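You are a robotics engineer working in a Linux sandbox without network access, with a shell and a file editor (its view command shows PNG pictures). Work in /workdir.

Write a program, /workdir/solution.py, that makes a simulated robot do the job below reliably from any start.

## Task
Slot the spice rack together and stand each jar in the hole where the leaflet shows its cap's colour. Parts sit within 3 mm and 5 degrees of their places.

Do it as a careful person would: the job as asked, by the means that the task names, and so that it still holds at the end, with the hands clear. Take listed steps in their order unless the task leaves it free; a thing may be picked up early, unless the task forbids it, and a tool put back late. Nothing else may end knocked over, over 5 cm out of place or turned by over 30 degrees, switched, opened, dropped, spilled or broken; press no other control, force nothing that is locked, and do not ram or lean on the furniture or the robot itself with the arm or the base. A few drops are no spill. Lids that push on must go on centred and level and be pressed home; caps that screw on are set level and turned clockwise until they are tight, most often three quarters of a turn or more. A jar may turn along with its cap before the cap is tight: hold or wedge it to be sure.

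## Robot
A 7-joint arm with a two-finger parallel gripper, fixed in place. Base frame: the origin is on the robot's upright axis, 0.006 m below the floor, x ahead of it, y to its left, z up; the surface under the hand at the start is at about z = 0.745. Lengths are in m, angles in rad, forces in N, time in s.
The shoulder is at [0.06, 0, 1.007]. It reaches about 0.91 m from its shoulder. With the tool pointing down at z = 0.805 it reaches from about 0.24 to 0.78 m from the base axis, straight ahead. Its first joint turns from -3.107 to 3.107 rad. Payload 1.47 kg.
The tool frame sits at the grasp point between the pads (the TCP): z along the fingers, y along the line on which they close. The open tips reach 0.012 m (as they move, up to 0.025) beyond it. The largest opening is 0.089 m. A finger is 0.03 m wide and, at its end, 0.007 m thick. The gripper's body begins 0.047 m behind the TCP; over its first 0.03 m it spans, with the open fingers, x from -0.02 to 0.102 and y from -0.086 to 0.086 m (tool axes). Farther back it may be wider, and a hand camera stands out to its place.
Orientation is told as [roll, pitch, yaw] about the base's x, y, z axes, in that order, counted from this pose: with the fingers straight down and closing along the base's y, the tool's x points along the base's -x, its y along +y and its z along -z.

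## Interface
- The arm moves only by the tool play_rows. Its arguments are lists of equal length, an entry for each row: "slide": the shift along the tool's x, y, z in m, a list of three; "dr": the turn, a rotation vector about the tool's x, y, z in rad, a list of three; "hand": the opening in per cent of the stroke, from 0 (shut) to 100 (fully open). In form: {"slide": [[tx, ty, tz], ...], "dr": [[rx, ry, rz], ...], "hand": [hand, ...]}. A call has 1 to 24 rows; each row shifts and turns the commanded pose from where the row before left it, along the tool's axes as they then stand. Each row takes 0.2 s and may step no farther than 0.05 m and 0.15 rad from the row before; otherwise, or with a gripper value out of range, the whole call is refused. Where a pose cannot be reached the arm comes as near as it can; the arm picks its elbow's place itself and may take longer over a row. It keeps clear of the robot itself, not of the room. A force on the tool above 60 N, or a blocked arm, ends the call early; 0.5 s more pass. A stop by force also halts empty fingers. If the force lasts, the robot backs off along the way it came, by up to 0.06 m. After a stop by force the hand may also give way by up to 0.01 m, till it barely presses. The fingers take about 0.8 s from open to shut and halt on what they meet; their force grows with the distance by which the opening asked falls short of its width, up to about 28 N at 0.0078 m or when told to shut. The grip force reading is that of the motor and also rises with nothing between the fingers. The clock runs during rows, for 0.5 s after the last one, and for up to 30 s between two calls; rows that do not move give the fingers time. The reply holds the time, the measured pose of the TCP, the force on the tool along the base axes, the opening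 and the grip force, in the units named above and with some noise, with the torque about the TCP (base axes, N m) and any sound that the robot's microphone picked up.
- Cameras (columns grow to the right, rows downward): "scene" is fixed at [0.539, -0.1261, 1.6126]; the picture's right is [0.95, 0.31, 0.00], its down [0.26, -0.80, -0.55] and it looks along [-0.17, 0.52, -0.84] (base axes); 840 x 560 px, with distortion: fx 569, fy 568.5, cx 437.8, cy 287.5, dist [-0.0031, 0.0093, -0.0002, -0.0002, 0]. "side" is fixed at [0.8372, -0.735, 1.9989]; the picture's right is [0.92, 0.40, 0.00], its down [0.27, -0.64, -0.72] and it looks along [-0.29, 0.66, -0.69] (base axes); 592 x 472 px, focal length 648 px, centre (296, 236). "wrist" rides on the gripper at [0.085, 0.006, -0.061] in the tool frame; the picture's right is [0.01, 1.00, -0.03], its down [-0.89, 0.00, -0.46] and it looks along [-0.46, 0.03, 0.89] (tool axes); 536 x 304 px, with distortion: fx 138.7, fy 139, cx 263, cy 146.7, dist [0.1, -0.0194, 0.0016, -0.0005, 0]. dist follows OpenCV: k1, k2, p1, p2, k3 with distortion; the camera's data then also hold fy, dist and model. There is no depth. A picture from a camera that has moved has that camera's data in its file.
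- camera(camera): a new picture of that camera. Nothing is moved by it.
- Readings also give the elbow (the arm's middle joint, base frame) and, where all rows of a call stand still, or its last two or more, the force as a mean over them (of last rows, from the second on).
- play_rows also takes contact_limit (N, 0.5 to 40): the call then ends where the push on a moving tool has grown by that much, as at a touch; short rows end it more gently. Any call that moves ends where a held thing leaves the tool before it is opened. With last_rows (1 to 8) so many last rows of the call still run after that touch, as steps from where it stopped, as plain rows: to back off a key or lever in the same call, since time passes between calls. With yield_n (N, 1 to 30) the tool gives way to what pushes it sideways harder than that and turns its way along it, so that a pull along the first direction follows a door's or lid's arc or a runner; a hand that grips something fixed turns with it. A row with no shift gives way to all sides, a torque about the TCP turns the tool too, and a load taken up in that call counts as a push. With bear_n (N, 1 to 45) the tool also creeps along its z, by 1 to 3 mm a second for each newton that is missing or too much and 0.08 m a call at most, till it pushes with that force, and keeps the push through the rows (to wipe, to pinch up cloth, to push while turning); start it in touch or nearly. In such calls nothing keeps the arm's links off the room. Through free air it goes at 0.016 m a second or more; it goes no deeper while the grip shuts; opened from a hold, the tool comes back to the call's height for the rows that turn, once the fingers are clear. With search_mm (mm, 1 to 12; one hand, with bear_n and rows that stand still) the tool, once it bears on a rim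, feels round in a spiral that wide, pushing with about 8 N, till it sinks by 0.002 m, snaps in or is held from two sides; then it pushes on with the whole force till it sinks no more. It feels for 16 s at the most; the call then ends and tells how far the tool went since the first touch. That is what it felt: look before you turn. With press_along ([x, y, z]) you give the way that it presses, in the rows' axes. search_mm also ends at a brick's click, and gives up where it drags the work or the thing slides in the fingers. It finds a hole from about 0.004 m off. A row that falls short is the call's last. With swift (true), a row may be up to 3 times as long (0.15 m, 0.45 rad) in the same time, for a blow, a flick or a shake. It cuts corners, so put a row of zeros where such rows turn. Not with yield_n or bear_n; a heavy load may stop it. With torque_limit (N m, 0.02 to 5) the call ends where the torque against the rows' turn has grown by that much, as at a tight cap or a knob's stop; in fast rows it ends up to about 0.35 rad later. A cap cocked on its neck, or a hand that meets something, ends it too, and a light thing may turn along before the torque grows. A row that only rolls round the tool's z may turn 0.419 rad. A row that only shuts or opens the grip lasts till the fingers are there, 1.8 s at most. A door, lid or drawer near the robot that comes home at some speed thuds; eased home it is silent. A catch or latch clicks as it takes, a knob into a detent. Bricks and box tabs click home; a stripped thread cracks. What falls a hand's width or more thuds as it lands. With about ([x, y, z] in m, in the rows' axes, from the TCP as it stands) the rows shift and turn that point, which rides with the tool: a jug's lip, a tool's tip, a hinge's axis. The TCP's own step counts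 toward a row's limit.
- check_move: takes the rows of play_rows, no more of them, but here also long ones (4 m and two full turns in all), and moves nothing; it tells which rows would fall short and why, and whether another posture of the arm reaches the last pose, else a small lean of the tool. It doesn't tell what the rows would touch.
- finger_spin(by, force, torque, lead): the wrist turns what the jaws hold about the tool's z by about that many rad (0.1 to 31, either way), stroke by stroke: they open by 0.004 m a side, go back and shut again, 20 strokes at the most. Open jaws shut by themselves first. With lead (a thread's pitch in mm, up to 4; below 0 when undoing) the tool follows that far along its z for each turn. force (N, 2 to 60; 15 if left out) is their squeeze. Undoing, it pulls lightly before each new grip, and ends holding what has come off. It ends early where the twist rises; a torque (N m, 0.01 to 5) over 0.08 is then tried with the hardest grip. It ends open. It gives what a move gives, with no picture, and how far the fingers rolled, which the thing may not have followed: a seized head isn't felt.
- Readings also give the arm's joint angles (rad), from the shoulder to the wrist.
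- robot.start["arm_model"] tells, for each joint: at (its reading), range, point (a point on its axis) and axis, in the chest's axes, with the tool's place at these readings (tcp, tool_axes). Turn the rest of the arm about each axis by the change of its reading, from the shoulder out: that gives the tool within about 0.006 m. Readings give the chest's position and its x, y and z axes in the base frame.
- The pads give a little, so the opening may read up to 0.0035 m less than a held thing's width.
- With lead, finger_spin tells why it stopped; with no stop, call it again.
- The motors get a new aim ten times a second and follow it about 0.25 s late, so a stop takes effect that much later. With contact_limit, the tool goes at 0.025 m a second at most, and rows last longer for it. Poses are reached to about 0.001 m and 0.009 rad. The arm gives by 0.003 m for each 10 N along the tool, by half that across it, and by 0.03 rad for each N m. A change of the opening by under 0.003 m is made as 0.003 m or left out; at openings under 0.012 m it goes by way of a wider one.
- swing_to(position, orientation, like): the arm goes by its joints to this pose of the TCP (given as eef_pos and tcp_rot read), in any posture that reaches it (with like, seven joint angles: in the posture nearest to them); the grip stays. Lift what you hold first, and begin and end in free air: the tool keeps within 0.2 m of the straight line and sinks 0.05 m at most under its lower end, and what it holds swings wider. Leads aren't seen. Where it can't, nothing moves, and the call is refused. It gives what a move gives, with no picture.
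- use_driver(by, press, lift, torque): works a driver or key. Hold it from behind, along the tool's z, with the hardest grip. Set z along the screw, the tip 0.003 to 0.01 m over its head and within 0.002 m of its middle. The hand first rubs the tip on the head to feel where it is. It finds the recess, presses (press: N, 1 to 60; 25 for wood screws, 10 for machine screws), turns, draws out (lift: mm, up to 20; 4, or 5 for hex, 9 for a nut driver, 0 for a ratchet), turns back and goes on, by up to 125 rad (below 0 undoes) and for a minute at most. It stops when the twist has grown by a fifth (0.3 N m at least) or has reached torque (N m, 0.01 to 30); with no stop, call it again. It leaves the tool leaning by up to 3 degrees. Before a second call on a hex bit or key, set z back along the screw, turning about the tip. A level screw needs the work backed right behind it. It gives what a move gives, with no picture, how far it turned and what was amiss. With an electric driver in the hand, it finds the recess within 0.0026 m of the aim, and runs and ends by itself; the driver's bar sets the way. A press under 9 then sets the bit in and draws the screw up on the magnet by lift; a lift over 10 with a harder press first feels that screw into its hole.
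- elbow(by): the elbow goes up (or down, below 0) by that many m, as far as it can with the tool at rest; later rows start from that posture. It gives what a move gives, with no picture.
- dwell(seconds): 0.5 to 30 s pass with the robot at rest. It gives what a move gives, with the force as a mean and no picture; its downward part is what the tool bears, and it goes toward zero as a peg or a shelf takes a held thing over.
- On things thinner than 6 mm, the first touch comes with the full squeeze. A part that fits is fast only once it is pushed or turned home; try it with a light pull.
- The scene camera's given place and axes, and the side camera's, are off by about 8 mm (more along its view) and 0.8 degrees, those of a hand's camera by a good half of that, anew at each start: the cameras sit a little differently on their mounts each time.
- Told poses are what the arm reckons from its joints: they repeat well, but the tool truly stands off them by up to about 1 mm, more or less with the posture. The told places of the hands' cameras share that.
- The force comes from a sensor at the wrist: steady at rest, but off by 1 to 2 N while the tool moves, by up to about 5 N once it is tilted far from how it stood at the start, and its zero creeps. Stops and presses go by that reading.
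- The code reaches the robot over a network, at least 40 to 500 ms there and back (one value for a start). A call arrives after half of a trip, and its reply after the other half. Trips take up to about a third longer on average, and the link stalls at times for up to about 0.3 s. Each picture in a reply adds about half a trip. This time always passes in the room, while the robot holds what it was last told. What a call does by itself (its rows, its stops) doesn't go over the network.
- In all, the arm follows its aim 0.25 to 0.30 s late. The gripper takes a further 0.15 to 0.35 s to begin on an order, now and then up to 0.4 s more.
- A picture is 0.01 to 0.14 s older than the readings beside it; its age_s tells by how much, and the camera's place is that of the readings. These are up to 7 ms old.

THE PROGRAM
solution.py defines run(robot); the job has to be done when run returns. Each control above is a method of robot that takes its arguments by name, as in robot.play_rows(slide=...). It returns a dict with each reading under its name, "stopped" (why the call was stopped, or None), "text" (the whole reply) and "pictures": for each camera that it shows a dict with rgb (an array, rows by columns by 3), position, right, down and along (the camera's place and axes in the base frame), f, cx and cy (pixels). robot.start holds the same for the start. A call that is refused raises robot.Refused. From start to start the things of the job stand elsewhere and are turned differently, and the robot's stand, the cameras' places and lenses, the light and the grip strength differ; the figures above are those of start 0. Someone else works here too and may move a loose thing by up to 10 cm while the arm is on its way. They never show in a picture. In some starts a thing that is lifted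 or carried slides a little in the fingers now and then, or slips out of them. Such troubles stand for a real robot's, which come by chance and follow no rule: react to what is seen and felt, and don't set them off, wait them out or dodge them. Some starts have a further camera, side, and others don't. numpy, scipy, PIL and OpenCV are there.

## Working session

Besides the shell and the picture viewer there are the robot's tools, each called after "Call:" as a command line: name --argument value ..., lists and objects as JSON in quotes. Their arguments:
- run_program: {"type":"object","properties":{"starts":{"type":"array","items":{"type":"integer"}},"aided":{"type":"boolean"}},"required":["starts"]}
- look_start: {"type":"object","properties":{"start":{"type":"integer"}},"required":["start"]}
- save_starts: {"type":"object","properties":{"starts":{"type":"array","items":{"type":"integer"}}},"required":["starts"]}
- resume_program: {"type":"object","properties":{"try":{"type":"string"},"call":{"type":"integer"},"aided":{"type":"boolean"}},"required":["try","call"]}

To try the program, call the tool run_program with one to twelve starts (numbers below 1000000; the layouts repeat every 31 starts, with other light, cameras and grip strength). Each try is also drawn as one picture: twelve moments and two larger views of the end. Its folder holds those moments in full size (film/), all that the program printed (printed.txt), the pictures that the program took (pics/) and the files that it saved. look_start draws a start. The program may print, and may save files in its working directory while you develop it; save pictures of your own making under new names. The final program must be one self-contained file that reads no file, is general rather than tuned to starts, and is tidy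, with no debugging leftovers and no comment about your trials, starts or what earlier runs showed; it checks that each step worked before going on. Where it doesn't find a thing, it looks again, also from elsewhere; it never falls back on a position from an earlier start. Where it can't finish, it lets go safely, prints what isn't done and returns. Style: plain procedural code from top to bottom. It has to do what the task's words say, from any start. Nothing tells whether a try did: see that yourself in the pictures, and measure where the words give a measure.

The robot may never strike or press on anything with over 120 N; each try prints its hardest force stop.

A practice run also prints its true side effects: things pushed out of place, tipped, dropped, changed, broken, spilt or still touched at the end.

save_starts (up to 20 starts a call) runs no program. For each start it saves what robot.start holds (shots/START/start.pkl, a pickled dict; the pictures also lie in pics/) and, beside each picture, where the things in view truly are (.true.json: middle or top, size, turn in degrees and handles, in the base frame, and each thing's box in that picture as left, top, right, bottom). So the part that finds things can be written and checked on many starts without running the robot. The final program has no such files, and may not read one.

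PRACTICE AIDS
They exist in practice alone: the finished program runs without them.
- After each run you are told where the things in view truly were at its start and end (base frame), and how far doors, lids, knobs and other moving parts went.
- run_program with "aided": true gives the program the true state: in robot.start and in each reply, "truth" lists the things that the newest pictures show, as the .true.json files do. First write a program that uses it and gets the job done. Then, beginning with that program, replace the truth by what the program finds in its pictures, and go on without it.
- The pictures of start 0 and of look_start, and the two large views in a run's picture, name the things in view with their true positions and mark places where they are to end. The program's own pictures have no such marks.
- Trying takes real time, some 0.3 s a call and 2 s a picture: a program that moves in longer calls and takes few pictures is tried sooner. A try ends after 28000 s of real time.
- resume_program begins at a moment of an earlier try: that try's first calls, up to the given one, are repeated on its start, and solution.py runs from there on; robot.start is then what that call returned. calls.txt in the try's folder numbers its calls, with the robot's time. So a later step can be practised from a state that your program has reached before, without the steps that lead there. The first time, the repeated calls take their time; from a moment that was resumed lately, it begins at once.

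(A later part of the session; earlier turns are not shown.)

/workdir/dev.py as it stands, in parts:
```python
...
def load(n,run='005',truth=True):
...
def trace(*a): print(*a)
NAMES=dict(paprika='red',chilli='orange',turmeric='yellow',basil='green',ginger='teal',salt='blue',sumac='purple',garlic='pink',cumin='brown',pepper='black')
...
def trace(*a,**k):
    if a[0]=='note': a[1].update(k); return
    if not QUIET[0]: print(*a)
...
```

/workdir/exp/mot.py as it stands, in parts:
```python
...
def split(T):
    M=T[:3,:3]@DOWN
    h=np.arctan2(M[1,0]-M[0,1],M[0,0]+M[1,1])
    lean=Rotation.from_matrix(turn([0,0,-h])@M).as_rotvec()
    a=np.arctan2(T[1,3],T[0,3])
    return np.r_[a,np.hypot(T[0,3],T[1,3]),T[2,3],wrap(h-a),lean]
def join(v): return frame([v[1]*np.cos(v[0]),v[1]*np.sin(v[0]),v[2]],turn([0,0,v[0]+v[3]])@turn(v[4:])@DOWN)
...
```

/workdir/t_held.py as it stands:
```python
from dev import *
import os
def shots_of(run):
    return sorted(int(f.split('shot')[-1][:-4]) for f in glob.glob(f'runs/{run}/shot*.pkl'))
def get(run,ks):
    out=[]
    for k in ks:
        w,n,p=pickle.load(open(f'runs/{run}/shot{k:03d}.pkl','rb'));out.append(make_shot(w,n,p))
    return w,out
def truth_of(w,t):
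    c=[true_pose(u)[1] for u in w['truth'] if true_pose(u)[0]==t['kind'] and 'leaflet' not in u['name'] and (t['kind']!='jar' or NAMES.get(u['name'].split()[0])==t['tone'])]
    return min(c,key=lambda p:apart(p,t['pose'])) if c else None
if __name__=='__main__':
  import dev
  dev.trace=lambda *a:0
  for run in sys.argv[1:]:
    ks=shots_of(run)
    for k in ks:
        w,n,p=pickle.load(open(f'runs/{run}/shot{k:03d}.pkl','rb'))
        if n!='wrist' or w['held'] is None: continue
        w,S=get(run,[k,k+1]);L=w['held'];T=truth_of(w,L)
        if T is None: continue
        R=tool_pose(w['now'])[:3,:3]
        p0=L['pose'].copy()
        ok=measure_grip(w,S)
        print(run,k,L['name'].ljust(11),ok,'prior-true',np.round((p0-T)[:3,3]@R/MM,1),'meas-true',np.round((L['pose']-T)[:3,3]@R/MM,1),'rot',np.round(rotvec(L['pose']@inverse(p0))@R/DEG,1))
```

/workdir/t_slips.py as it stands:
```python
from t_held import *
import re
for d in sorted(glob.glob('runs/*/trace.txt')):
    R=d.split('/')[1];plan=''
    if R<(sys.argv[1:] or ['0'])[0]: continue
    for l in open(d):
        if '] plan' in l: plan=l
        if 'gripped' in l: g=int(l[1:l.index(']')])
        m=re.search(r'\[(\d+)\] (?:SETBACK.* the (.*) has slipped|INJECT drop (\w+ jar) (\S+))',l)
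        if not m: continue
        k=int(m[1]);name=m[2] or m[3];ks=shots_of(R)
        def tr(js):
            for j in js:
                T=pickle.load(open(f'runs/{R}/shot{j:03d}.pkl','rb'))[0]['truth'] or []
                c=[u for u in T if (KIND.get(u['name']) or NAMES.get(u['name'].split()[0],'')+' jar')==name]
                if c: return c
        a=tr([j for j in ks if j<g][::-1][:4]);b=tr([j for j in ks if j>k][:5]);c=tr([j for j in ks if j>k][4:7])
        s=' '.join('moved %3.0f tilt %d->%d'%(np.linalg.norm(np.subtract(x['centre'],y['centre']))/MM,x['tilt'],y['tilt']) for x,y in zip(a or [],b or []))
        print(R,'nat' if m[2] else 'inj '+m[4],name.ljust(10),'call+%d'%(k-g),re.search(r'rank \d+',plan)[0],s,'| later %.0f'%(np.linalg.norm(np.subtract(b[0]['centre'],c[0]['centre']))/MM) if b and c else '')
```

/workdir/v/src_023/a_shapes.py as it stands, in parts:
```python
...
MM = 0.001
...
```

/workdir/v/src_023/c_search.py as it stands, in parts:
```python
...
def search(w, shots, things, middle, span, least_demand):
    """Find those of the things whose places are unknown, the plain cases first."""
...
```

View /workdir/runs/024_start42/film.png

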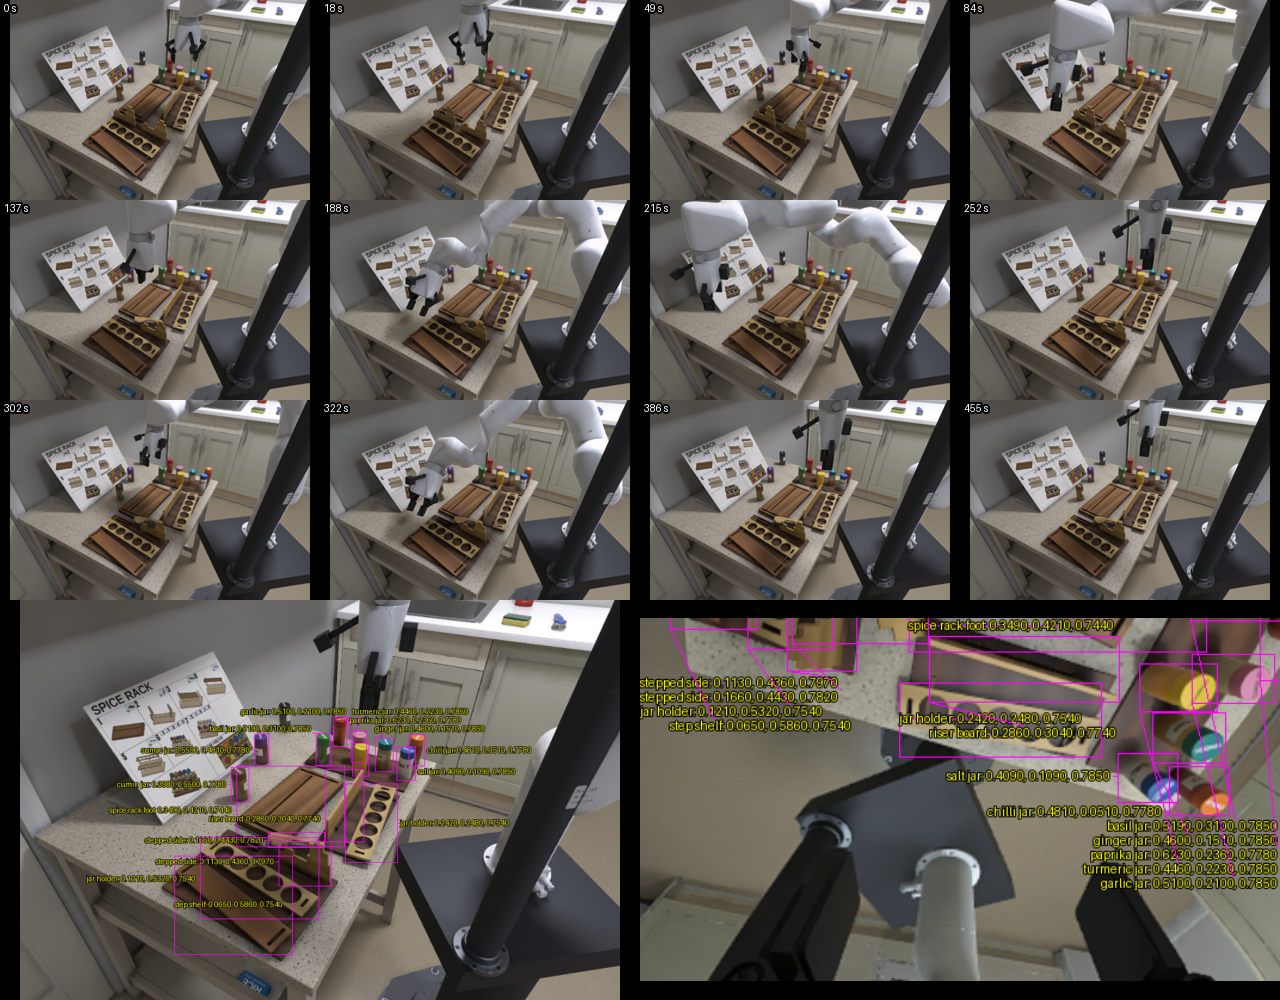

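```bash
cd /workdir && sed -n '/^\[39\]/,/^\[54\]/p' runs/024_start42/trace.txt | cut -c1-200 | head -60; cat src/c_search.py
```

```text
[39] SOUND heard: thud
[39] STOPPED stopped in row 18: the held thing left the tool; the commanded pose is now the measured one
[39] SETBACK the side has slipped out of the fingers
[50] refit foot 1.6 [2435] [ 0.5 -0.2 -0.1] [-0. -0.  0.]
[50] refit side 1.44 [467] [2.  0.3 3.9] [ 0.  -0.2  0. ]
[50] refit riser 2.04 [592] [ 0.2 -0.1  0.4] [ 0.  -0.1  0. ]
[50] refit holder 1.8 [1459] [-0.  -0.3 -0. ] [-0. -0. -0.]
[50] refit holder 1.71 [2010] [ 0.6 -1.2 -0.1] [ 0.  -0.   0.1]
[50] refit shelf 1.83 [1119] [ 0.4 -0.  -0.1] [ 0. -0.  0.]
[50] refit red jar 1.98 [63] [-0.  -0.5 -0.2] [-0. -0.  0.]
[50] refit orange jar 2.11 [53] [-0.6 -0.4 -0.5] [-0. -0.  0.]
[50] refit yellow jar 2.11 [142] [-0.7  0.8  0.8] [-0.  0.  0.]
[50] refit green jar 1.94 [154] [ 2.4  0.3 -0.8] [ 0. -0. -0.]
[50] refit teal jar 2.22 [72] [-0.5  1.7  0.9] [ 0. -0.  0.]
[50] refit blue jar 2.11 [63] [-0.   0.4 -0.1] [ 0. -0. -0.]
[50] refit purple jar 2.3 [119] [ 2.3 -2.1 -0.9] [-0. -0. -0.]
[50] refit pink jar 2.02 [128] [-0.1 -1.3 -0.3] [-0.  0. -0.]
[50] refit brown jar 1.89 [266] [-0.3 -0.2 -0.6] [-0. -0. -0.]
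[50] refit black jar 1.79 [63] [ 2.2  0.1 -0.9] [-0. -0. -0.]
[50] match side 3 2 [0.2  0.19 0.15 0.  ]
[50] match side 5 4 [0.21 0.2  0.19 0.16 0.15 0.  ]
[50] match side 6 1 [0.27 0.24 0.22 0.21 0.15 0.13]
[50] match side 6 2 [0.18 0.17 0.16 0.16 0.14 0.1 ]
[50] match side 4 1 [0.42 0.13 0.1  0.08 0.  ]
[50] match side 6 1 [0.27 0.24 0.22 0.15 0.12 0.11]
[50] match side 6 2 [0.24 0.23 0.16 0.12 0.12 0.09]
[50] match side 5 1 [0.34 0.15 0.1  0.1  0.07 0.  ]
[50] match side 19 13 [0.25 0.21 0.21 0.2  0.19 0.18]
[50] match side 22 12 [0.31 0.27 0.24 0.22 0.21 0.15]
[50] match side 20 10 [0.48 0.41 0.18 0.17 0.16 0.16]
[50] match side 17 1 [0.42 0.19 0.16 0.15 0.15 0.14]
[50] match side 20 1 [0.27 0.24 0.22 0.2  0.2  0.18]
[50] match side 22 2 [0.24 0.23 0.23 0.23 0.2  0.18]
[50] match side 20 1 [0.34 0.31 0.2  0.15 0.15 0.14]
[50] plan side direct rank 17 gap -2.8 there 11.7 slack 0.02 take [ 1.38  0.65  0.76  1.02  0.01 -0.82] leave [1.21 0.58 0.83 1.18 0.   0.79]
[53] refit side 1.48 [158] [-0.1 -0.2 -0. ] [0.  0.  0.3]
[54] SETBACK the fingers met something on their way to the side


# ---------------------------------------------------------------- colours
# A tone is a hue and its spread in degrees, a saturation, and a brightness against the table's.

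CAPS = {"red": (-1, 9, 0.6, 0.9), "orange": (25, 9, 0.62, 1.15), "yellow": (57, 9, 0.68, 1.1),
        "green": (132, 20, 0.45, 0.75), "teal": (193, 10, 0.6, 0.9), "blue": (224, 9, 0.63, 1.0),
        "purple": (260, 11, 0.53, 0.85), "pink": (320, 18, 0.3, 1.1), "brown": (20, 12, 0.4, 0.55),
        "black": (0, 1000, 0.13, 0.35)}
TONES = {"dark wood": (26, 10, 0.42, 0.72), "light wood": (38, 9, 0.42, 0.72), **CAPS}


def tone_misfit(colours, tone):
    """How far a grid of colours lies from a tone, in squared spreads."""
    hue, saturation, value = cv2.split(cv2.cvtColor(np.asarray(colours, np.float32), cv2.COLOR_RGB2HSV))
    return (((hue - tone[0] + 180) % 360 - 180) ** 2 / tone[1] ** 2
            + ((saturation - tone[2]) / 0.17) ** 2 + (np.log(value / tone[3]) / 0.4) ** 2)


def coloured_points(kind):
    """Points on a thing's skin that bear its colour, in its own millimetres."""
    half = SHAPES[kind]["half"][2]
    if kind == "jar":
        layers = [(circle(0, 0, 14), half), (circle(0, 0, JAR_RADIUS), half - CAP_HEIGHT / 2)]
    else:
        layers = [(SHAPES[kind]["inner"][::7], z) for z in (-half, half)]
    return np.vstack([np.c_[points, np.full(len(points), z)] for points, z in layers])


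def colours_of(w, shots, thing):
    """The colours that the pictures show on a board or a cap; white if they show none of it."""
    points = outward(thing["pose"], coloured_points(thing["kind"]) * w["mm"])
    return np.vstack([colours_at(w, shot, points[in_sight(w, shot, thing, points)]) for shot in shots] + [np.ones(3)])


# ---------------------------------------------------------------- searching the table

CELL = 0.003
UPRIGHT_MAP, TONE_MAP = 16, 17

# The merits at which a thing counts as still there, and as plainly found.
ENOUGH = {"foot": 0.55, "holder": 0.45, "shelf": 0.4, "side": 0.35, "riser": 0.4, "jar": 0.4, "plan": 0.6}
PLAIN = {"foot": 0.72, "holder": 0.6, "shelf": 0.55, "side": 0.47, "riser": 0.55, "jar": 0.62}

# The attitudes in which a thing can rest, with the height of its middle over the table; the usual one comes first.
ASLANT = [turn([angle * DEG, 0, 0]) for angle in (30, 62, 118, 150)]
RESTS = {"foot": [(FLAT, FOOT_HEIGHT / 2)],
         "holder": [(FLAT, TRAY + BATTEN + BOARD / 2), (FLAT, BOARD)],
         "shelf": [(FLAT, TRAY + BATTEN + BOARD / 2), (FLAT, BOARD)],
         "side": [(lean, TRAY + lean[2, 1] * SIDE_HEIGHT / 2) for lean in [ON_EDGE, FLAT, FACE_DOWN] + ASLANT],
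         "riser": [(lean, TRAY + lean[2, 1] * RISER_HEIGHT / 2) for lean in [ON_EDGE, FLAT] + ASLANT[:2]],
         "jar": [(FLAT, (TRAY + JAR_HEIGHT) / 2), (ON_EDGE, TRAY / 2 + JAR_RADIUS)],
         "plan": [(LEANING, PLAN_HEIGHT)]}


def clear_of_robot(w, shot):
    """A quarter-size mask of where the robot does not block a picture."""
    if "clear" not in shot:
        rows, columns = np.mgrid[:shot["image"].shape[0]:4, :shot["image"].shape[1]:4]
        far = camera_pose(w, shot)[:3, 3] + 1.5 * sight_lines(w, shot, np.c_[columns.ravel(), rows.ravel()])
        shot["clear"] = cv2.erode(1 - behind_robot(w, shot, far).reshape(rows.shape).astype(np.float32), None)
    return shot["clear"]


def layer_maps(w, shots, grid, tone):
    """What the pictures together show on a level grid: level edges of 16 directions, upright edges, a tone."""
    level, upright, toned, count = 0, 0, 0, 0.15 * len(shots)
    for shot in shots:
        pixels = project(w, shot, grid)
        seen = cv2.erode(in_picture(shot, pixels) * sample(clear_of_robot(w, shot), pixels / 4), None)
        colours = sample(cv2.GaussianBlur(shot["image"], (0, 0), 0.8), pixels)
        channels = cv2.transform(colours, TO_EDGE_CHANNELS)
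        runs = (cv2.Sobel(channels, -1, 0, 1) - 1j * cv2.Sobel(channels, -1, 1, 0)) ** 2
        runs = seen * runs.sum(2) / (np.abs(runs).sum(2) + 0.06)
        away = (grid - camera_pose(w, shot)[:3, 3]) @ [1, 1j, 0]
        level = level + runs
        upright = upright + (runs * np.conj(away) / (away + 1e-9)).real
        toned = toned + 2 * seen * np.exp(-tone_misfit(colours, tone) / 4)
        count = count + seen
    maps = [(level * np.exp(-1j * k * np.pi / 8)).real for k in range(16)] + [upright, toned]
    maps = [(summed / count).astype(np.float32) for summed in maps]
    return [edges - 0.7 * cv2.GaussianBlur(edges, (0, 0), 4) for edges in maps[:-1]] + maps[-1:]


def template(w, kind, attitude):
    """A thing's telltale points about its middle, the directions of its edges there, and the maps they belong in."""
    shape = SHAPES[kind]
    if kind == "jar":
        edges, tangents = jar_edges(attitude[2] * 1e4 + 0.1)[:2]
        core = np.c_[circle(0, 0, 6), np.full(32, (JAR_HEIGHT - CAP_HEIGHT) / 2)]
    else:
        edges = np.c_[shape["rim"], np.full(len(shape["rim"]), attitude[2, 2] * shape["half"][2])]
        tangents = np.cross(UP, np.c_[shape["normals"], np.zeros(len(edges))])
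        core = coloured_points(kind) * [1, 1, 0]
    edges, tangents, core = edges @ attitude.T, tangents @ attitude.T, core @ attitude.T
    steep = np.abs(tangents[:, 2])
    use = np.flatnonzero(((steep < 0.3) | (steep > 0.85)) & (edges[:, 2] > -25))
    use = use[::1 + len(use) // 100]
    core = core[np.linspace(0, len(core) - 1, len(use) // 2).astype(int)]
    return (np.vstack([edges[use], core]) * w["mm"], np.r_[bearing(tangents[use].T), np.zeros(len(core))],
            np.r_[UPRIGHT_MAP * (steep[use] > 0.85), np.full(len(core), TONE_MAP)])


def likely_poses(w, shots, thing, attitude, middle, span):
    """Poses of one attitude, level with a middle and within a span of it, ranked by how well a thing matches."""
    points, runs, fixed_maps = template(w, thing["kind"], attitude)
    spacing = np.where(fixed_maps, 0.016, 0.002)
    layers = np.round(np.round(points[:, 2] / spacing) * spacing, 3)
    border = int(np.linalg.norm(points[:, :2], axis=1).max() / CELL) + 1
    line = np.arange(-border - span // CELL, border + span // CELL + 1) * CELL
    grid = middle + np.stack(np.meshgrid(line, line, 0.0), -1)[:, :, 0]
    maps = {z: layer_maps(w, shots, grid + z * UP, TONES[thing["tone"]]) for z in set(layers)}
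    size = len(line) - 2 * border
    best, best_yaw = np.full((size, size), -np.inf, np.float32), np.zeros((size, size))
    for yaw in np.arange(0, 2 * np.pi, 1.6 / border):
        cells = border + np.round(points @ turn(yaw * UP).T / CELL).astype(int)
        numbers = np.where(fixed_maps, fixed_maps, np.round((runs + yaw) * 16 / np.pi).astype(int) % 16)
        score = np.zeros_like(best)
        for (x, y, _), z, number in zip(cells, layers, numbers):
            score += maps[z][number][y:y + size, x:x + size]
        best_yaw[score > best] = yaw
        best = np.maximum(best, score)
    peaks = sorted(map(tuple, np.argwhere(best == ndimage.maximum_filter(best, 7))), key=lambda peak: -best[peak])
    return [frame(grid[y + border, x + border], turn(best_yaw[y, x] * UP) @ attitude) for y, x in peaks[:80]]


def overlaps(w, thing, pose):
    """Whether a thing at this pose would share its room with one that is known."""
    shape = SHAPES[thing["kind"]]
    flat = shape["inner"]
    points = outward(pose, np.vstack([np.c_[flat, np.full(len(flat), z * shape["half"][2])]
                                      for z in (-0.7, 0, 0.7)]) * w["mm"])
    return any(np.mean(distance_to(w, other, points) < 0.001) > 0.08
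               for other in w["things"] if other is not thing and other["pose"] is not None)


def shows_holes(w, shots, board):
    """Whether a board that has just been fitted fits about as well with a holder's round holes."""
    as_fitted = dict(board)
    board["kind"] = "holder"
    fit(w, shots, [([board], RESTING)], (2, 1))
    support = board["support"]
    board.update(as_fitted)
    return support > 0.8 * board["support"]


def cap_contrast(w, shots, jar):
    """How much more a lying jar's neck differs in colour from its cap than from its base."""
    rings = [outward(jar["pose"], np.c_[circle(0, 0, JAR_RADIUS), np.full(32, z)] * w["mm"]) for z in (33, 19, -34)]
    on_top = rings[1][:, 2] > rings[1][:, 2].mean() + 0.008
    gains = [0.0]
    for shot in shots:
        seen = on_top & np.all([in_sight(w, shot, jar, ring) for ring in rings], 0)
        cap, neck, base = [np.log(colours_at(w, shot, ring[seen])) for ring in rings]
        gains += list(np.linalg.norm(neck - cap, axis=1) - np.linalg.norm(neck - base, axis=1))
    return np.median(gains)


def merit(w, shots, thing):
    """How well a thing that has just been fitted is borne out by its edges and, away from glare, by its colour."""
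    if thing["kind"] == "shelf" and thing["home"] is None and shows_holes(w, shots, thing):
        return 0.0
    doubt = np.percentile(tone_misfit([colours_of(w, shots, thing)], TONES[thing["tone"]]), 30) / 30
    if abs(thing["pose"][2, 2] - RESTS[thing["kind"]][0][0][2, 2]) > 0.5:  # it has fallen over
        doubt += np.clip(-0.05 - cap_contrast(w, shots, thing), 0, 0.2) if thing["kind"] == "jar" else 0.15
    return thing["support"] * np.exp(-doubt)


def best_match(w, shots, thing, poses, stiffness):
    """Fit a thing from each of several poses; gives the best merit and its pose."""
    trials = [(0, None)]
    for pose in poses:
        thing["pose"] = pose
        fit(w, shots, [([thing], stiffness)], (6, 4, 2, 1))
        if not overlaps(w, thing, thing["pose"]):
            trials.append((merit(w, shots, thing), thing["pose"]))
    thing["pose"] = None
    trace("match", thing["name"], len(trials) - 1, np.argmax([t[0] for t in trials]), np.round(sorted(t[0] for t in trials)[::-1][:6], 2))
    return max(trials, key=lambda trial: trial[0])


def in_the_open(w, place):
    """Whether a place lies neither at the robot's base nor behind the leaflet's face."""
    if w["leaflet"]["pose"] is not None:
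        x, _, z = inward(w["leaflet"]["pose"], place)
        if abs(x) < SHAPES["leaflet"]["half"][0] * w["mm"] and z < 0:
            return False
    return np.hypot(place[0], place[1]) > 0.2


def match_at_rest(w, shots, thing, rest, middle, span, count):
    """The best merit and pose among some likely places of a thing that rests in one way."""
    attitude, height = rest
    poses = likely_poses(w, shots, thing, attitude, np.r_[middle[:2], w["table"] + height * w["mm"]], span)
    poses = [pose for pose in poses if in_the_open(w, pose[:3, 3]) and not overlaps(w, thing, pose)][:count]
    if thing["kind"] == "jar" and attitude is ON_EDGE:
        poses = [pose @ frame(z * UP, way) for pose in poses for way in (FLAT, FACE_DOWN) for z in (-0.01, 0, 0.01)]
    return best_match(w, shots, thing, poses, RESTING if rest is RESTS[thing["kind"]][0] else TUMBLED)


def search(w, shots, things, middle, span, least_demand):
    """Find those of the things whose places are unknown, the plain cases first."""
    for demand, rests, count in [(1, 1, 3), (1, None, 6), (least_demand, None, 24)]:
        for thing in things:
            if thing["pose"] is None:
                matches = [match_at_rest(w, shots, thing, rest, middle, span, count)
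                           for rest in RESTS[thing["kind"]][:rests]]
                found, pose = max(matches, key=lambda match: match[0])
                thing["pose"] = pose if found > demand * PLAIN[thing["kind"]] else None
        sort_out_caps(w, shots, [thing for thing in things if thing["kind"] == "jar"])


def sort_out_caps(w, shots, jars):
    """Share out the places found among the jars so that the caps' colours agree best."""
    found = [jar for jar in jars if jar["pose"] is not None]
    if found:
        colours = [[np.median(colours_of(w, shots, jar), axis=0) for jar in found]]
        poses = [jar["pose"] for jar in found]
        pairs = dict(zip(*linear_sum_assignment([tone_misfit(colours, TONES[jar["tone"]])[0] for jar in jars])))
        for i, jar in enumerate(jars):
            jar["pose"] = poses[pairs[i]] if i in pairs else None


def view_middle(w, shot):
    """The point at the table's height on which a camera is aimed."""
    camera = camera_pose(w, shot)
    return camera[:3, 3] + camera[:3, 2] * (w["table"] - camera[2, 3]) / camera[2, 2]


def spot_foot(w, shot):
    """The pose at which one picture alone shows the rack's foot, and the kit's scale with it; None if it does not."""
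    foot = dict(w["foot"])
    alone = dict(w, things=[foot])
    middle = view_middle(w, shot) + FOOT_HEIGHT / 2 * MM * UP
    span = 0.35 * np.linalg.norm(middle - shot["told"][:3, 3])
    trials = []
    for scale in np.linspace(0.85, 1.15, 10):
        alone["mm"] = scale * MM
        poses = likely_poses(alone, [shot], foot, FLAT, middle, span)
        trials.append(best_match(alone, [shot], foot, poses[:2], RESTING) + (alone["mm"],))
    found, pose, scale = max(trials, key=lambda trial: trial[0])
    trace("spot", "foot", [found])
    return (pose, scale) if found > ENOUGH["foot"] else None


def calibrate(w, shots):
    """Fit the foot, the kit's scale and the cameras' mounts to pictures of the foot from all round."""
    spots = [(shot, spot_foot(w, shot)) for shot in shots]
    spots = [(shot, *spot) for shot, spot in spots if spot]
    agreeing = max(([spot for spot in spots if apart(spot[1], pose) < 0.05 and spot[1][:3, 0] @ pose[:3, 0] > 0.99]
                    for _, pose, _ in spots), key=len, default=[])
    if len(agreeing) < 5:
        return False
    foot = w["foot"]
    foot["pose"], w["mm"] = agreeing[0][1], np.median([scale for _, _, scale in agreeing])
    for shot, pose, scale in agreeing:
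        seen = inverse(camera_pose(w, shot)) @ pose
        seen[:3, 3] *= w["mm"] / scale
        shot["drift"] = inverse(camera_pose(w, shot)) @ foot["pose"] @ inverse(seen)
    shots = [shot for shot, _, _ in agreeing]
    fit(w, shots, [([foot], leeway([20] * 3, [0.02, 0.02, 5]))], (4, 4, 3, 2, 1.5), CAMERAS, True)
    w["table"] = foot["pose"][2, 3] - FOOT_HEIGHT / 2 * w["mm"]
    trace("cal", "agree", [len(agreeing) / 100, foot["support"]])
    return foot["support"] > ENOUGH["foot"]


def read_leaflet(w, shots):
    """Find the leaflet's plan; gives the cap's colour for each hole, or None if it cannot be read for sure."""
    plan = dict(kind="plan", name="plan", tone="light wood", pose=None)
    paper = dict(w, mm=MM, things=w["things"] + [plan])
    middle = np.r_[w["foot"]["pose"][:2, 3], w["table"] + PLAN_HEIGHT * MM]
    poses = [pose for pose in likely_poses(paper, shots, plan, LEANING, middle, 0.45)
             if all(distance_to(w, thing, pose[:3, 3]) > 0.03 for thing in w["things"]
                    if thing["pose"] is not None and thing["kind"] != "jar")]
    found, plan["pose"] = best_match(paper, shots, plan, poses[:5], RESTING)
    if found < ENOUGH["plan"]:
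        return None
    fit(paper, shots, [([plan], TUMBLED)], (3, 2, 1.5, 1), scale=True)
    w["leaflet"]["pose"] = plan["pose"] @ frame(PLAN_TO_MIDDLE * paper["mm"])
    colours = []
    for spots in [circle(*dot, 4) for dot in DOTS] + [oblong(0, 0, 142, 60)]:
        points = outward(plan["pose"], np.c_[spots, np.ones(len(spots))] * paper["mm"])
        seen = np.vstack([colours_at(w, shot, points[in_sight(paper, shot, plan, points)]) for shot in shots])
        if len(seen) < 2 * len(spots):
            return None
        colours.append(np.median(seen, axis=0))
    dots = 1.5 * np.array(colours[:-1]) / colours[-1]  # against the paper; print is duller than the caps
    misfits = np.array([tone_misfit([dots], tone)[0] for tone in CAPS.values()]).T
    holes, caps = linear_sum_assignment(misfits)
    return [list(CAPS)[cap] for cap in caps] if misfits[holes, caps].max() < 9 else None
```

```bash
cd /workdir && python3 - <<'E'
import cv2,numpy as np
p='runs/024_start42/pics/'
b=[cv2.resize(cv2.imread(p+n+'_wrist.png'),(804,456)) for n in ('055','058','060','063')]
cv2.imwrite('/tmp/v.png',np.vstack([np.hstack(b[:2]),np.hstack(b[2:])]))
E
```

```text
(no output)
```

View /tmp/v.png

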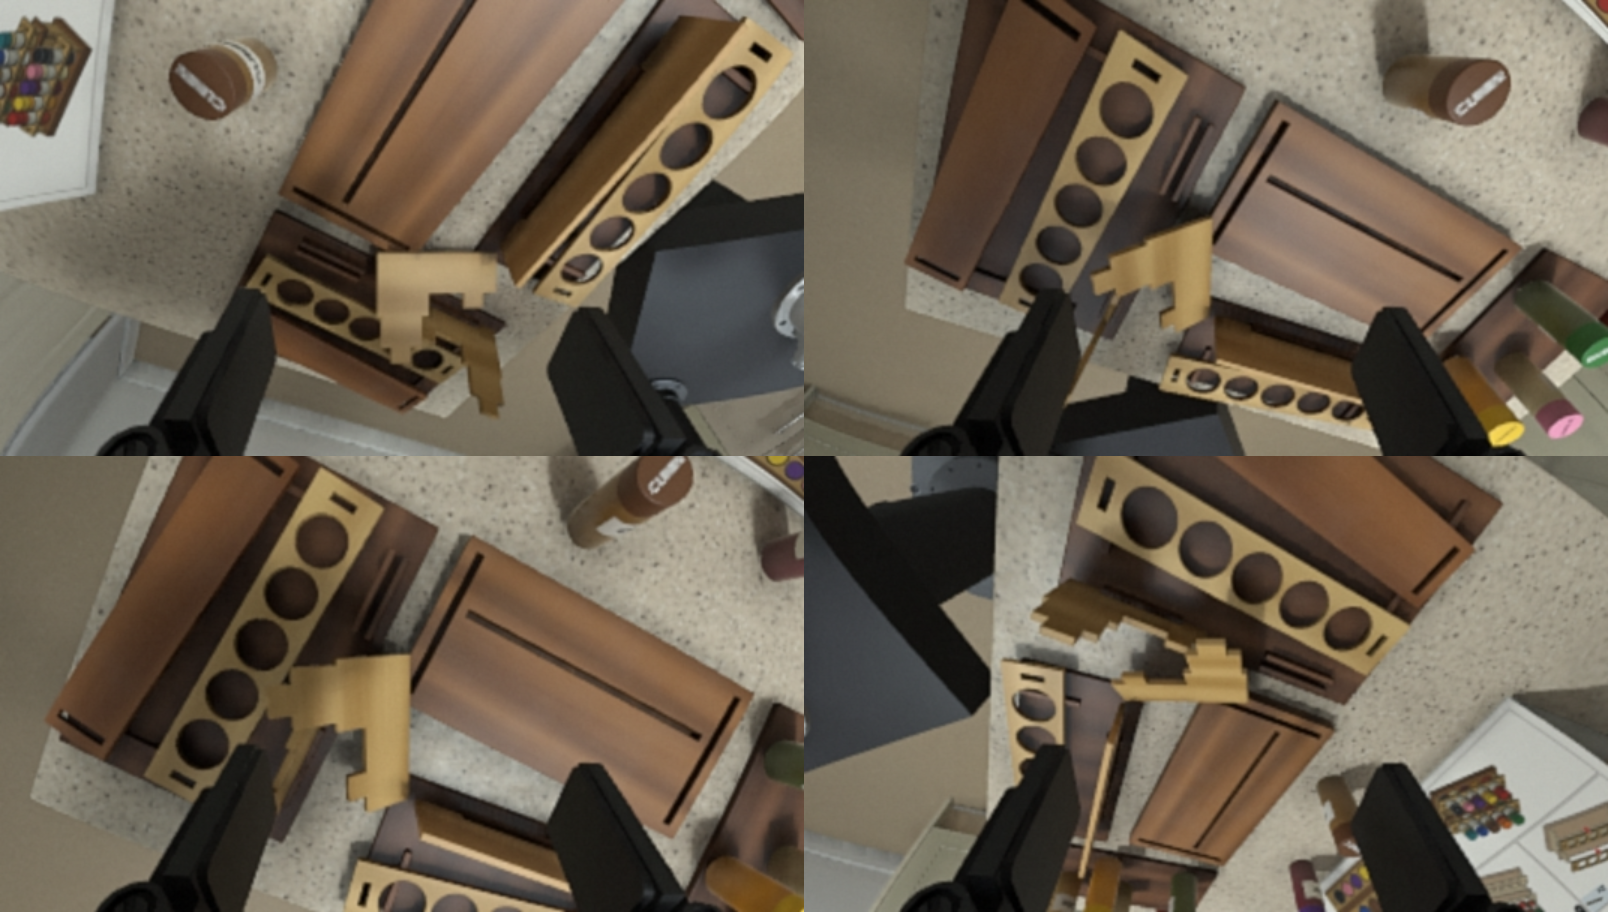

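```bash
cd /workdir && python3 - <<'E'
import glob,re,collections
by=collections.defaultdict(list)
for f in sorted(glob.glob('runs/*/trace.txt')):
    R=f.split('/')[1];t=open(f).read()
    picks=t.count('gripped'); sl=re.findall(r'SETBACK.* the (.*) has slipped',t)
    s=int(re.search(r'start(\d+)',R)[1])
    by[s].append('%s:%d%s'%(R[:3],picks,'['+','.join(x.split()[-1] for x in sl)+']' if sl else ''))
for s in sorted(by): print(s,' '.join(by[s]))
E
python3 t_slips.py 2>/dev/null | grep nat | cut -c1-150; sed -n 1,60p src/a_shapes.py | grep -n "=" | head -5; grep -n "^[A-Z_, ]* = " src/a_shapes.py | cut -c1-160
```

```text
0 013:12 014:16
1 008:6 013:16
2 009:14
3 009:13 012:16
4 013:16
5 013:16
6 009:6 012:17
7 013:21[jar,jar] 014:17
8 013:17
9 013:16
10 013:17
11 013:16
13 009:16
14 013:16
15 013:9 014:18[riser,jar]
16 022:16
17 022:16
18 022:16
19 023:16
20 023:18[holder,holder,jar] 024:16
21 023:16
31 023:16
32 017:21
33 019:29[holder,jar]
34 018:19
35 017:18 018:13
36 019:14
37 020:2 021:2
38 020:3
39 019:5
40 020:4
41 020:3
42 023:20[jar,jar,jar,jar] 024:1[side]
44 023:16
45 023:16
46 023:16
64 023:16
65 023:17[jar]
68 023:17
69 023:16
013_start7 nat purple jar call+2 rank 0 moved   1 tilt 0->0 | later 0
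013_start7 nat brown jar  call+2 rank 0 moved  71 tilt 0->90 | later 0
014_start15 nat riser      call+1 rank 1 moved   2 tilt 0->0 | later 0
014_start15 nat purple jar call+1 rank 0 moved  75 tilt 0->90 | later 0
019_start33 nat holder     call+2 rank 0 moved   0 tilt 0->0 moved   4 tilt 0->0 | later 0
019_start33 nat black jar  call+2 rank 12  
023_start20 nat holder     call+1 rank 0 moved   0 tilt 0->0 moved   0 tilt 0->0 | later 0
023_start20 nat holder     call+2 rank 0 moved  16 tilt 0->6 moved   0 tilt 0->0 | later 0
023_start20 nat blue jar   call+2 rank 2 moved 67628 tilt 0->79 | later 0
023_start42 nat brown jar  call+1 rank 0 moved  56 tilt 0->90 | later 0
023_start42 nat brown jar  call+2 rank 14 moved   6 tilt 90->90 | later 0
023_start42 nat red jar    call+1 rank 0 moved   6 tilt 0->0 | later 0
023_start42 nat black jar  call+1 rank 3  
023_start65 nat pink jar   call+1 rank 2 moved   2 tilt 0->0 | later 0
024_start42 nat side       call+2 rank 0 moved   4 tilt 0->5 moved 112 tilt 0->57 | later 0
10:MM = 0.001
11:DEG = np.pi / 180
12:UP = np.array([0.0, 0.0, 1.0])
26:def frame(place=(0, 0, 0), axes=np.eye(3)):
27:    pose = np.eye(4)
10:MM = 0.001
11:DEG = np.pi / 180
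12:UP = np.array([0.0, 0.0, 1.0])
81:FLAT = np.eye(3)
82:ON_EDGE = turn([np.pi / 2, 0, 0])
83:FACE_DOWN = turn([np.pi, 0, 0])
84:HALF_TURN = frame(axes=turn(np.pi * UP))
86:BOARD = 6.0
87:FOOT_HEIGHT = 18.0
88:SLOT_DEPTH = 11.7
89:SIDE_X = 121.85
90:RISER_Y = 15.9
91:RISER_HEIGHT = 61.4
92:ROW_Y = 35.7
93:HOLE_PITCH = 45.0
94:FRONT_SHOULDER = 39.8
95:SHELF_SHOULDER = 61.5
96:BACK_SHOULDER = 91.8
97:SIDE_HEIGHT = 106.8
98:TAB = 15.0
99:JAR_RADIUS = 18.7
100:JAR_HEIGHT = 85.2
101:CAP_RADIUS = 18.2
102:CAP_HEIGHT = 18.3
103:TRAY = 8.0
104:BATTEN = 8.0
105:HOLES = [(i * HOLE_PITCH, y) for y in (ROW_Y, -ROW_Y) for i in range(-2, 3)]
108:LEANING = turn([60 * DEG, 0, 0])
109:PLAN_HEIGHT = 45.0
110:PLAN_SCALE = 0.49
111:PLAN_TO_MIDDLE = np.array([-100.0, 105.0, 0.0])
112:DOTS = np.array(HOLES) * PLAN_SCALE
151:SHAPES = {
191:SHOULDER = np.array([0.06, 0.0, 1.007])
192:UPPER_ARM = 0.2977
193:FOREARM = 0.3512
194:FOREARM_CRANK = 12.75 * DEG
195:WRIST_OFFSET = 0.076
196:HAND_LENGTH = 0.247
197:FULL_STRETCH = UPPER_ARM + FOREARM - 0.006
198:WIDEST = 0.089
199:CAMERA_IN_TOOL = np.array([0.089, 0.0, -0.063])
```

```bash
cd /workdir && cat > t_q1.py <<'E'
from t_held import *
import re
for d in sorted(glob.glob('runs/*/trace.txt')):
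    R=d.split('/')[1];plan=''
    for l in open(d):
        if '] plan' in l: plan=l
        if 'gripped' in l: g=int(l[1:l.index(']')])
        if 'left the tool' in l: row=re.search(r'row \d+',l)[0]
        m=re.search(r'\[(\d+)\] SETBACK.* the (.* jar) has slipped',l)
        if not m: continue
        k=int(m[1]);name=m[2];ks=shots_of(R)
        def tr(js):
            for j in js:
                W=pickle.load(open(f'runs/{R}/shot{j:03d}.pkl','rb'))[0];T=W['truth'] or []
                c=[u for u in T if NAMES.get(u['name'].split()[0],'')+' jar'==name]
                if c: return c[0],W
            return None,None
        (a,W),(b,_)=tr([j for j in ks if j<g][::-1][:4]),tr([j for j in ks if j>k][:5])
        A=W['aim'][:3,:3];F=W['foot']['pose']
        print(R,name,'call+%d'%(k-g),row,re.search(r'rank \d+',plan)[0],'in foot frame',np.round((np.array(a['centre'])-F[:3,3])@F[:3,:3]/MM)[:2],'tool x there',np.round(A[:,0]@F[:3,:3],1),'moved in tool xy',None if b is None else np.round(np.subtract(b['centre'],a['centre'])@A/MM)[:2])
E
python3 t_q1.py 2>&1 | tail -14
```

```text
013_start7 purple jar call+2 row 5 rank 0 in foot frame [225.  56.] tool x there [ 0.2  1.  -0. ] moved in tool xy [ 1. -1.]
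013_start7 brown jar call+2 row 5 rank 0 in foot frame [ 34. 140.] tool x there [-0.1  1.  -0. ] moved in tool xy [ -3. -67.]
014_start15 purple jar call+1 row 5 rank 0 in foot frame [ 51. 136.] tool x there [-0.1  1.   0. ] moved in tool xy [ -2. -71.]
Traceback (most recent call last):
  File "/workdir/t_q1.py", line 19, in <module>
    A=W['aim'][:3,:3];F=W['foot']['pose']
      ~^^^^^^^
TypeError: 'NoneType' object is not subscriptable
```

```bash
cd /workdir && sed -i "s/^        A=W\['aim'\]/        if a is None: print(R,name,row,'no truth');continue\n        A=W['aim']/" t_q1.py && python3 t_q1.py 2>&1 | tail -8; for R in 013_start7 014_start15 023_start42; do grep -A1 "left the tool" runs/$R/trace.txt | grep STOPPED | cut -c1-60; done; grep -n "play_rows" runs/023_start42/calls.txt | sed -n '/^25[2-7]:/p'
```

```text
014_start15 purple jar call+1 row 5 rank 0 in foot frame [ 51. 136.] tool x there [-0.1  1.   0. ] moved in tool xy [ -2. -71.]
019_start33 black jar row 6 no truth
023_start20 blue jar call+2 row 4 rank 2 in foot frame [ 260. -202.] tool x there [ 0.4  0.9 -0. ] moved in tool xy [-19034. -22739.]
023_start42 brown jar call+1 row 5 rank 0 in foot frame [-52. 125.] tool x there [-0.6  0.8  0. ] moved in tool xy [40. 30.]
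023_start42 brown jar call+2 row 4 rank 14 in foot frame [-54. 176.] tool x there [-0.   0.9  0.4] moved in tool xy [-0. -6.]
023_start42 red jar call+1 row 5 rank 0 in foot frame [327.  50.] tool x there [0.4 0.9 0. ] moved in tool xy [-0.  6.]
023_start42 black jar row 5 no truth
023_start65 pink jar call+1 row 5 rank 2 in foot frame [283. -89.] tool x there [0.8 0.7 0. ] moved in tool xy [-0. -2.]
[196] STOPPED stopped in row 5: the held thing left the tool
[255] STOPPED stopped in row 5: the held thing left the tool
[94] STOPPED stopped in row 5: the held thing left the tool;
[212] STOPPED stopped in row 5: the held thing left the tool
[213] STOPPED stopped in row 2: the held thing left the tool
[255] STOPPED stopped in row 5: the held thing left the tool
[277] STOPPED stopped in row 4: the held thing left the tool
[370] STOPPED stopped in row 5: the held thing left the tool
[468] STOPPED stopped in row 5: the held thing left the tool
254:254 560.8 s play_rows
255:255 562.5 s play_rows
256:256 565.0 s play_rows
257:257 569.9 s play_rows
```

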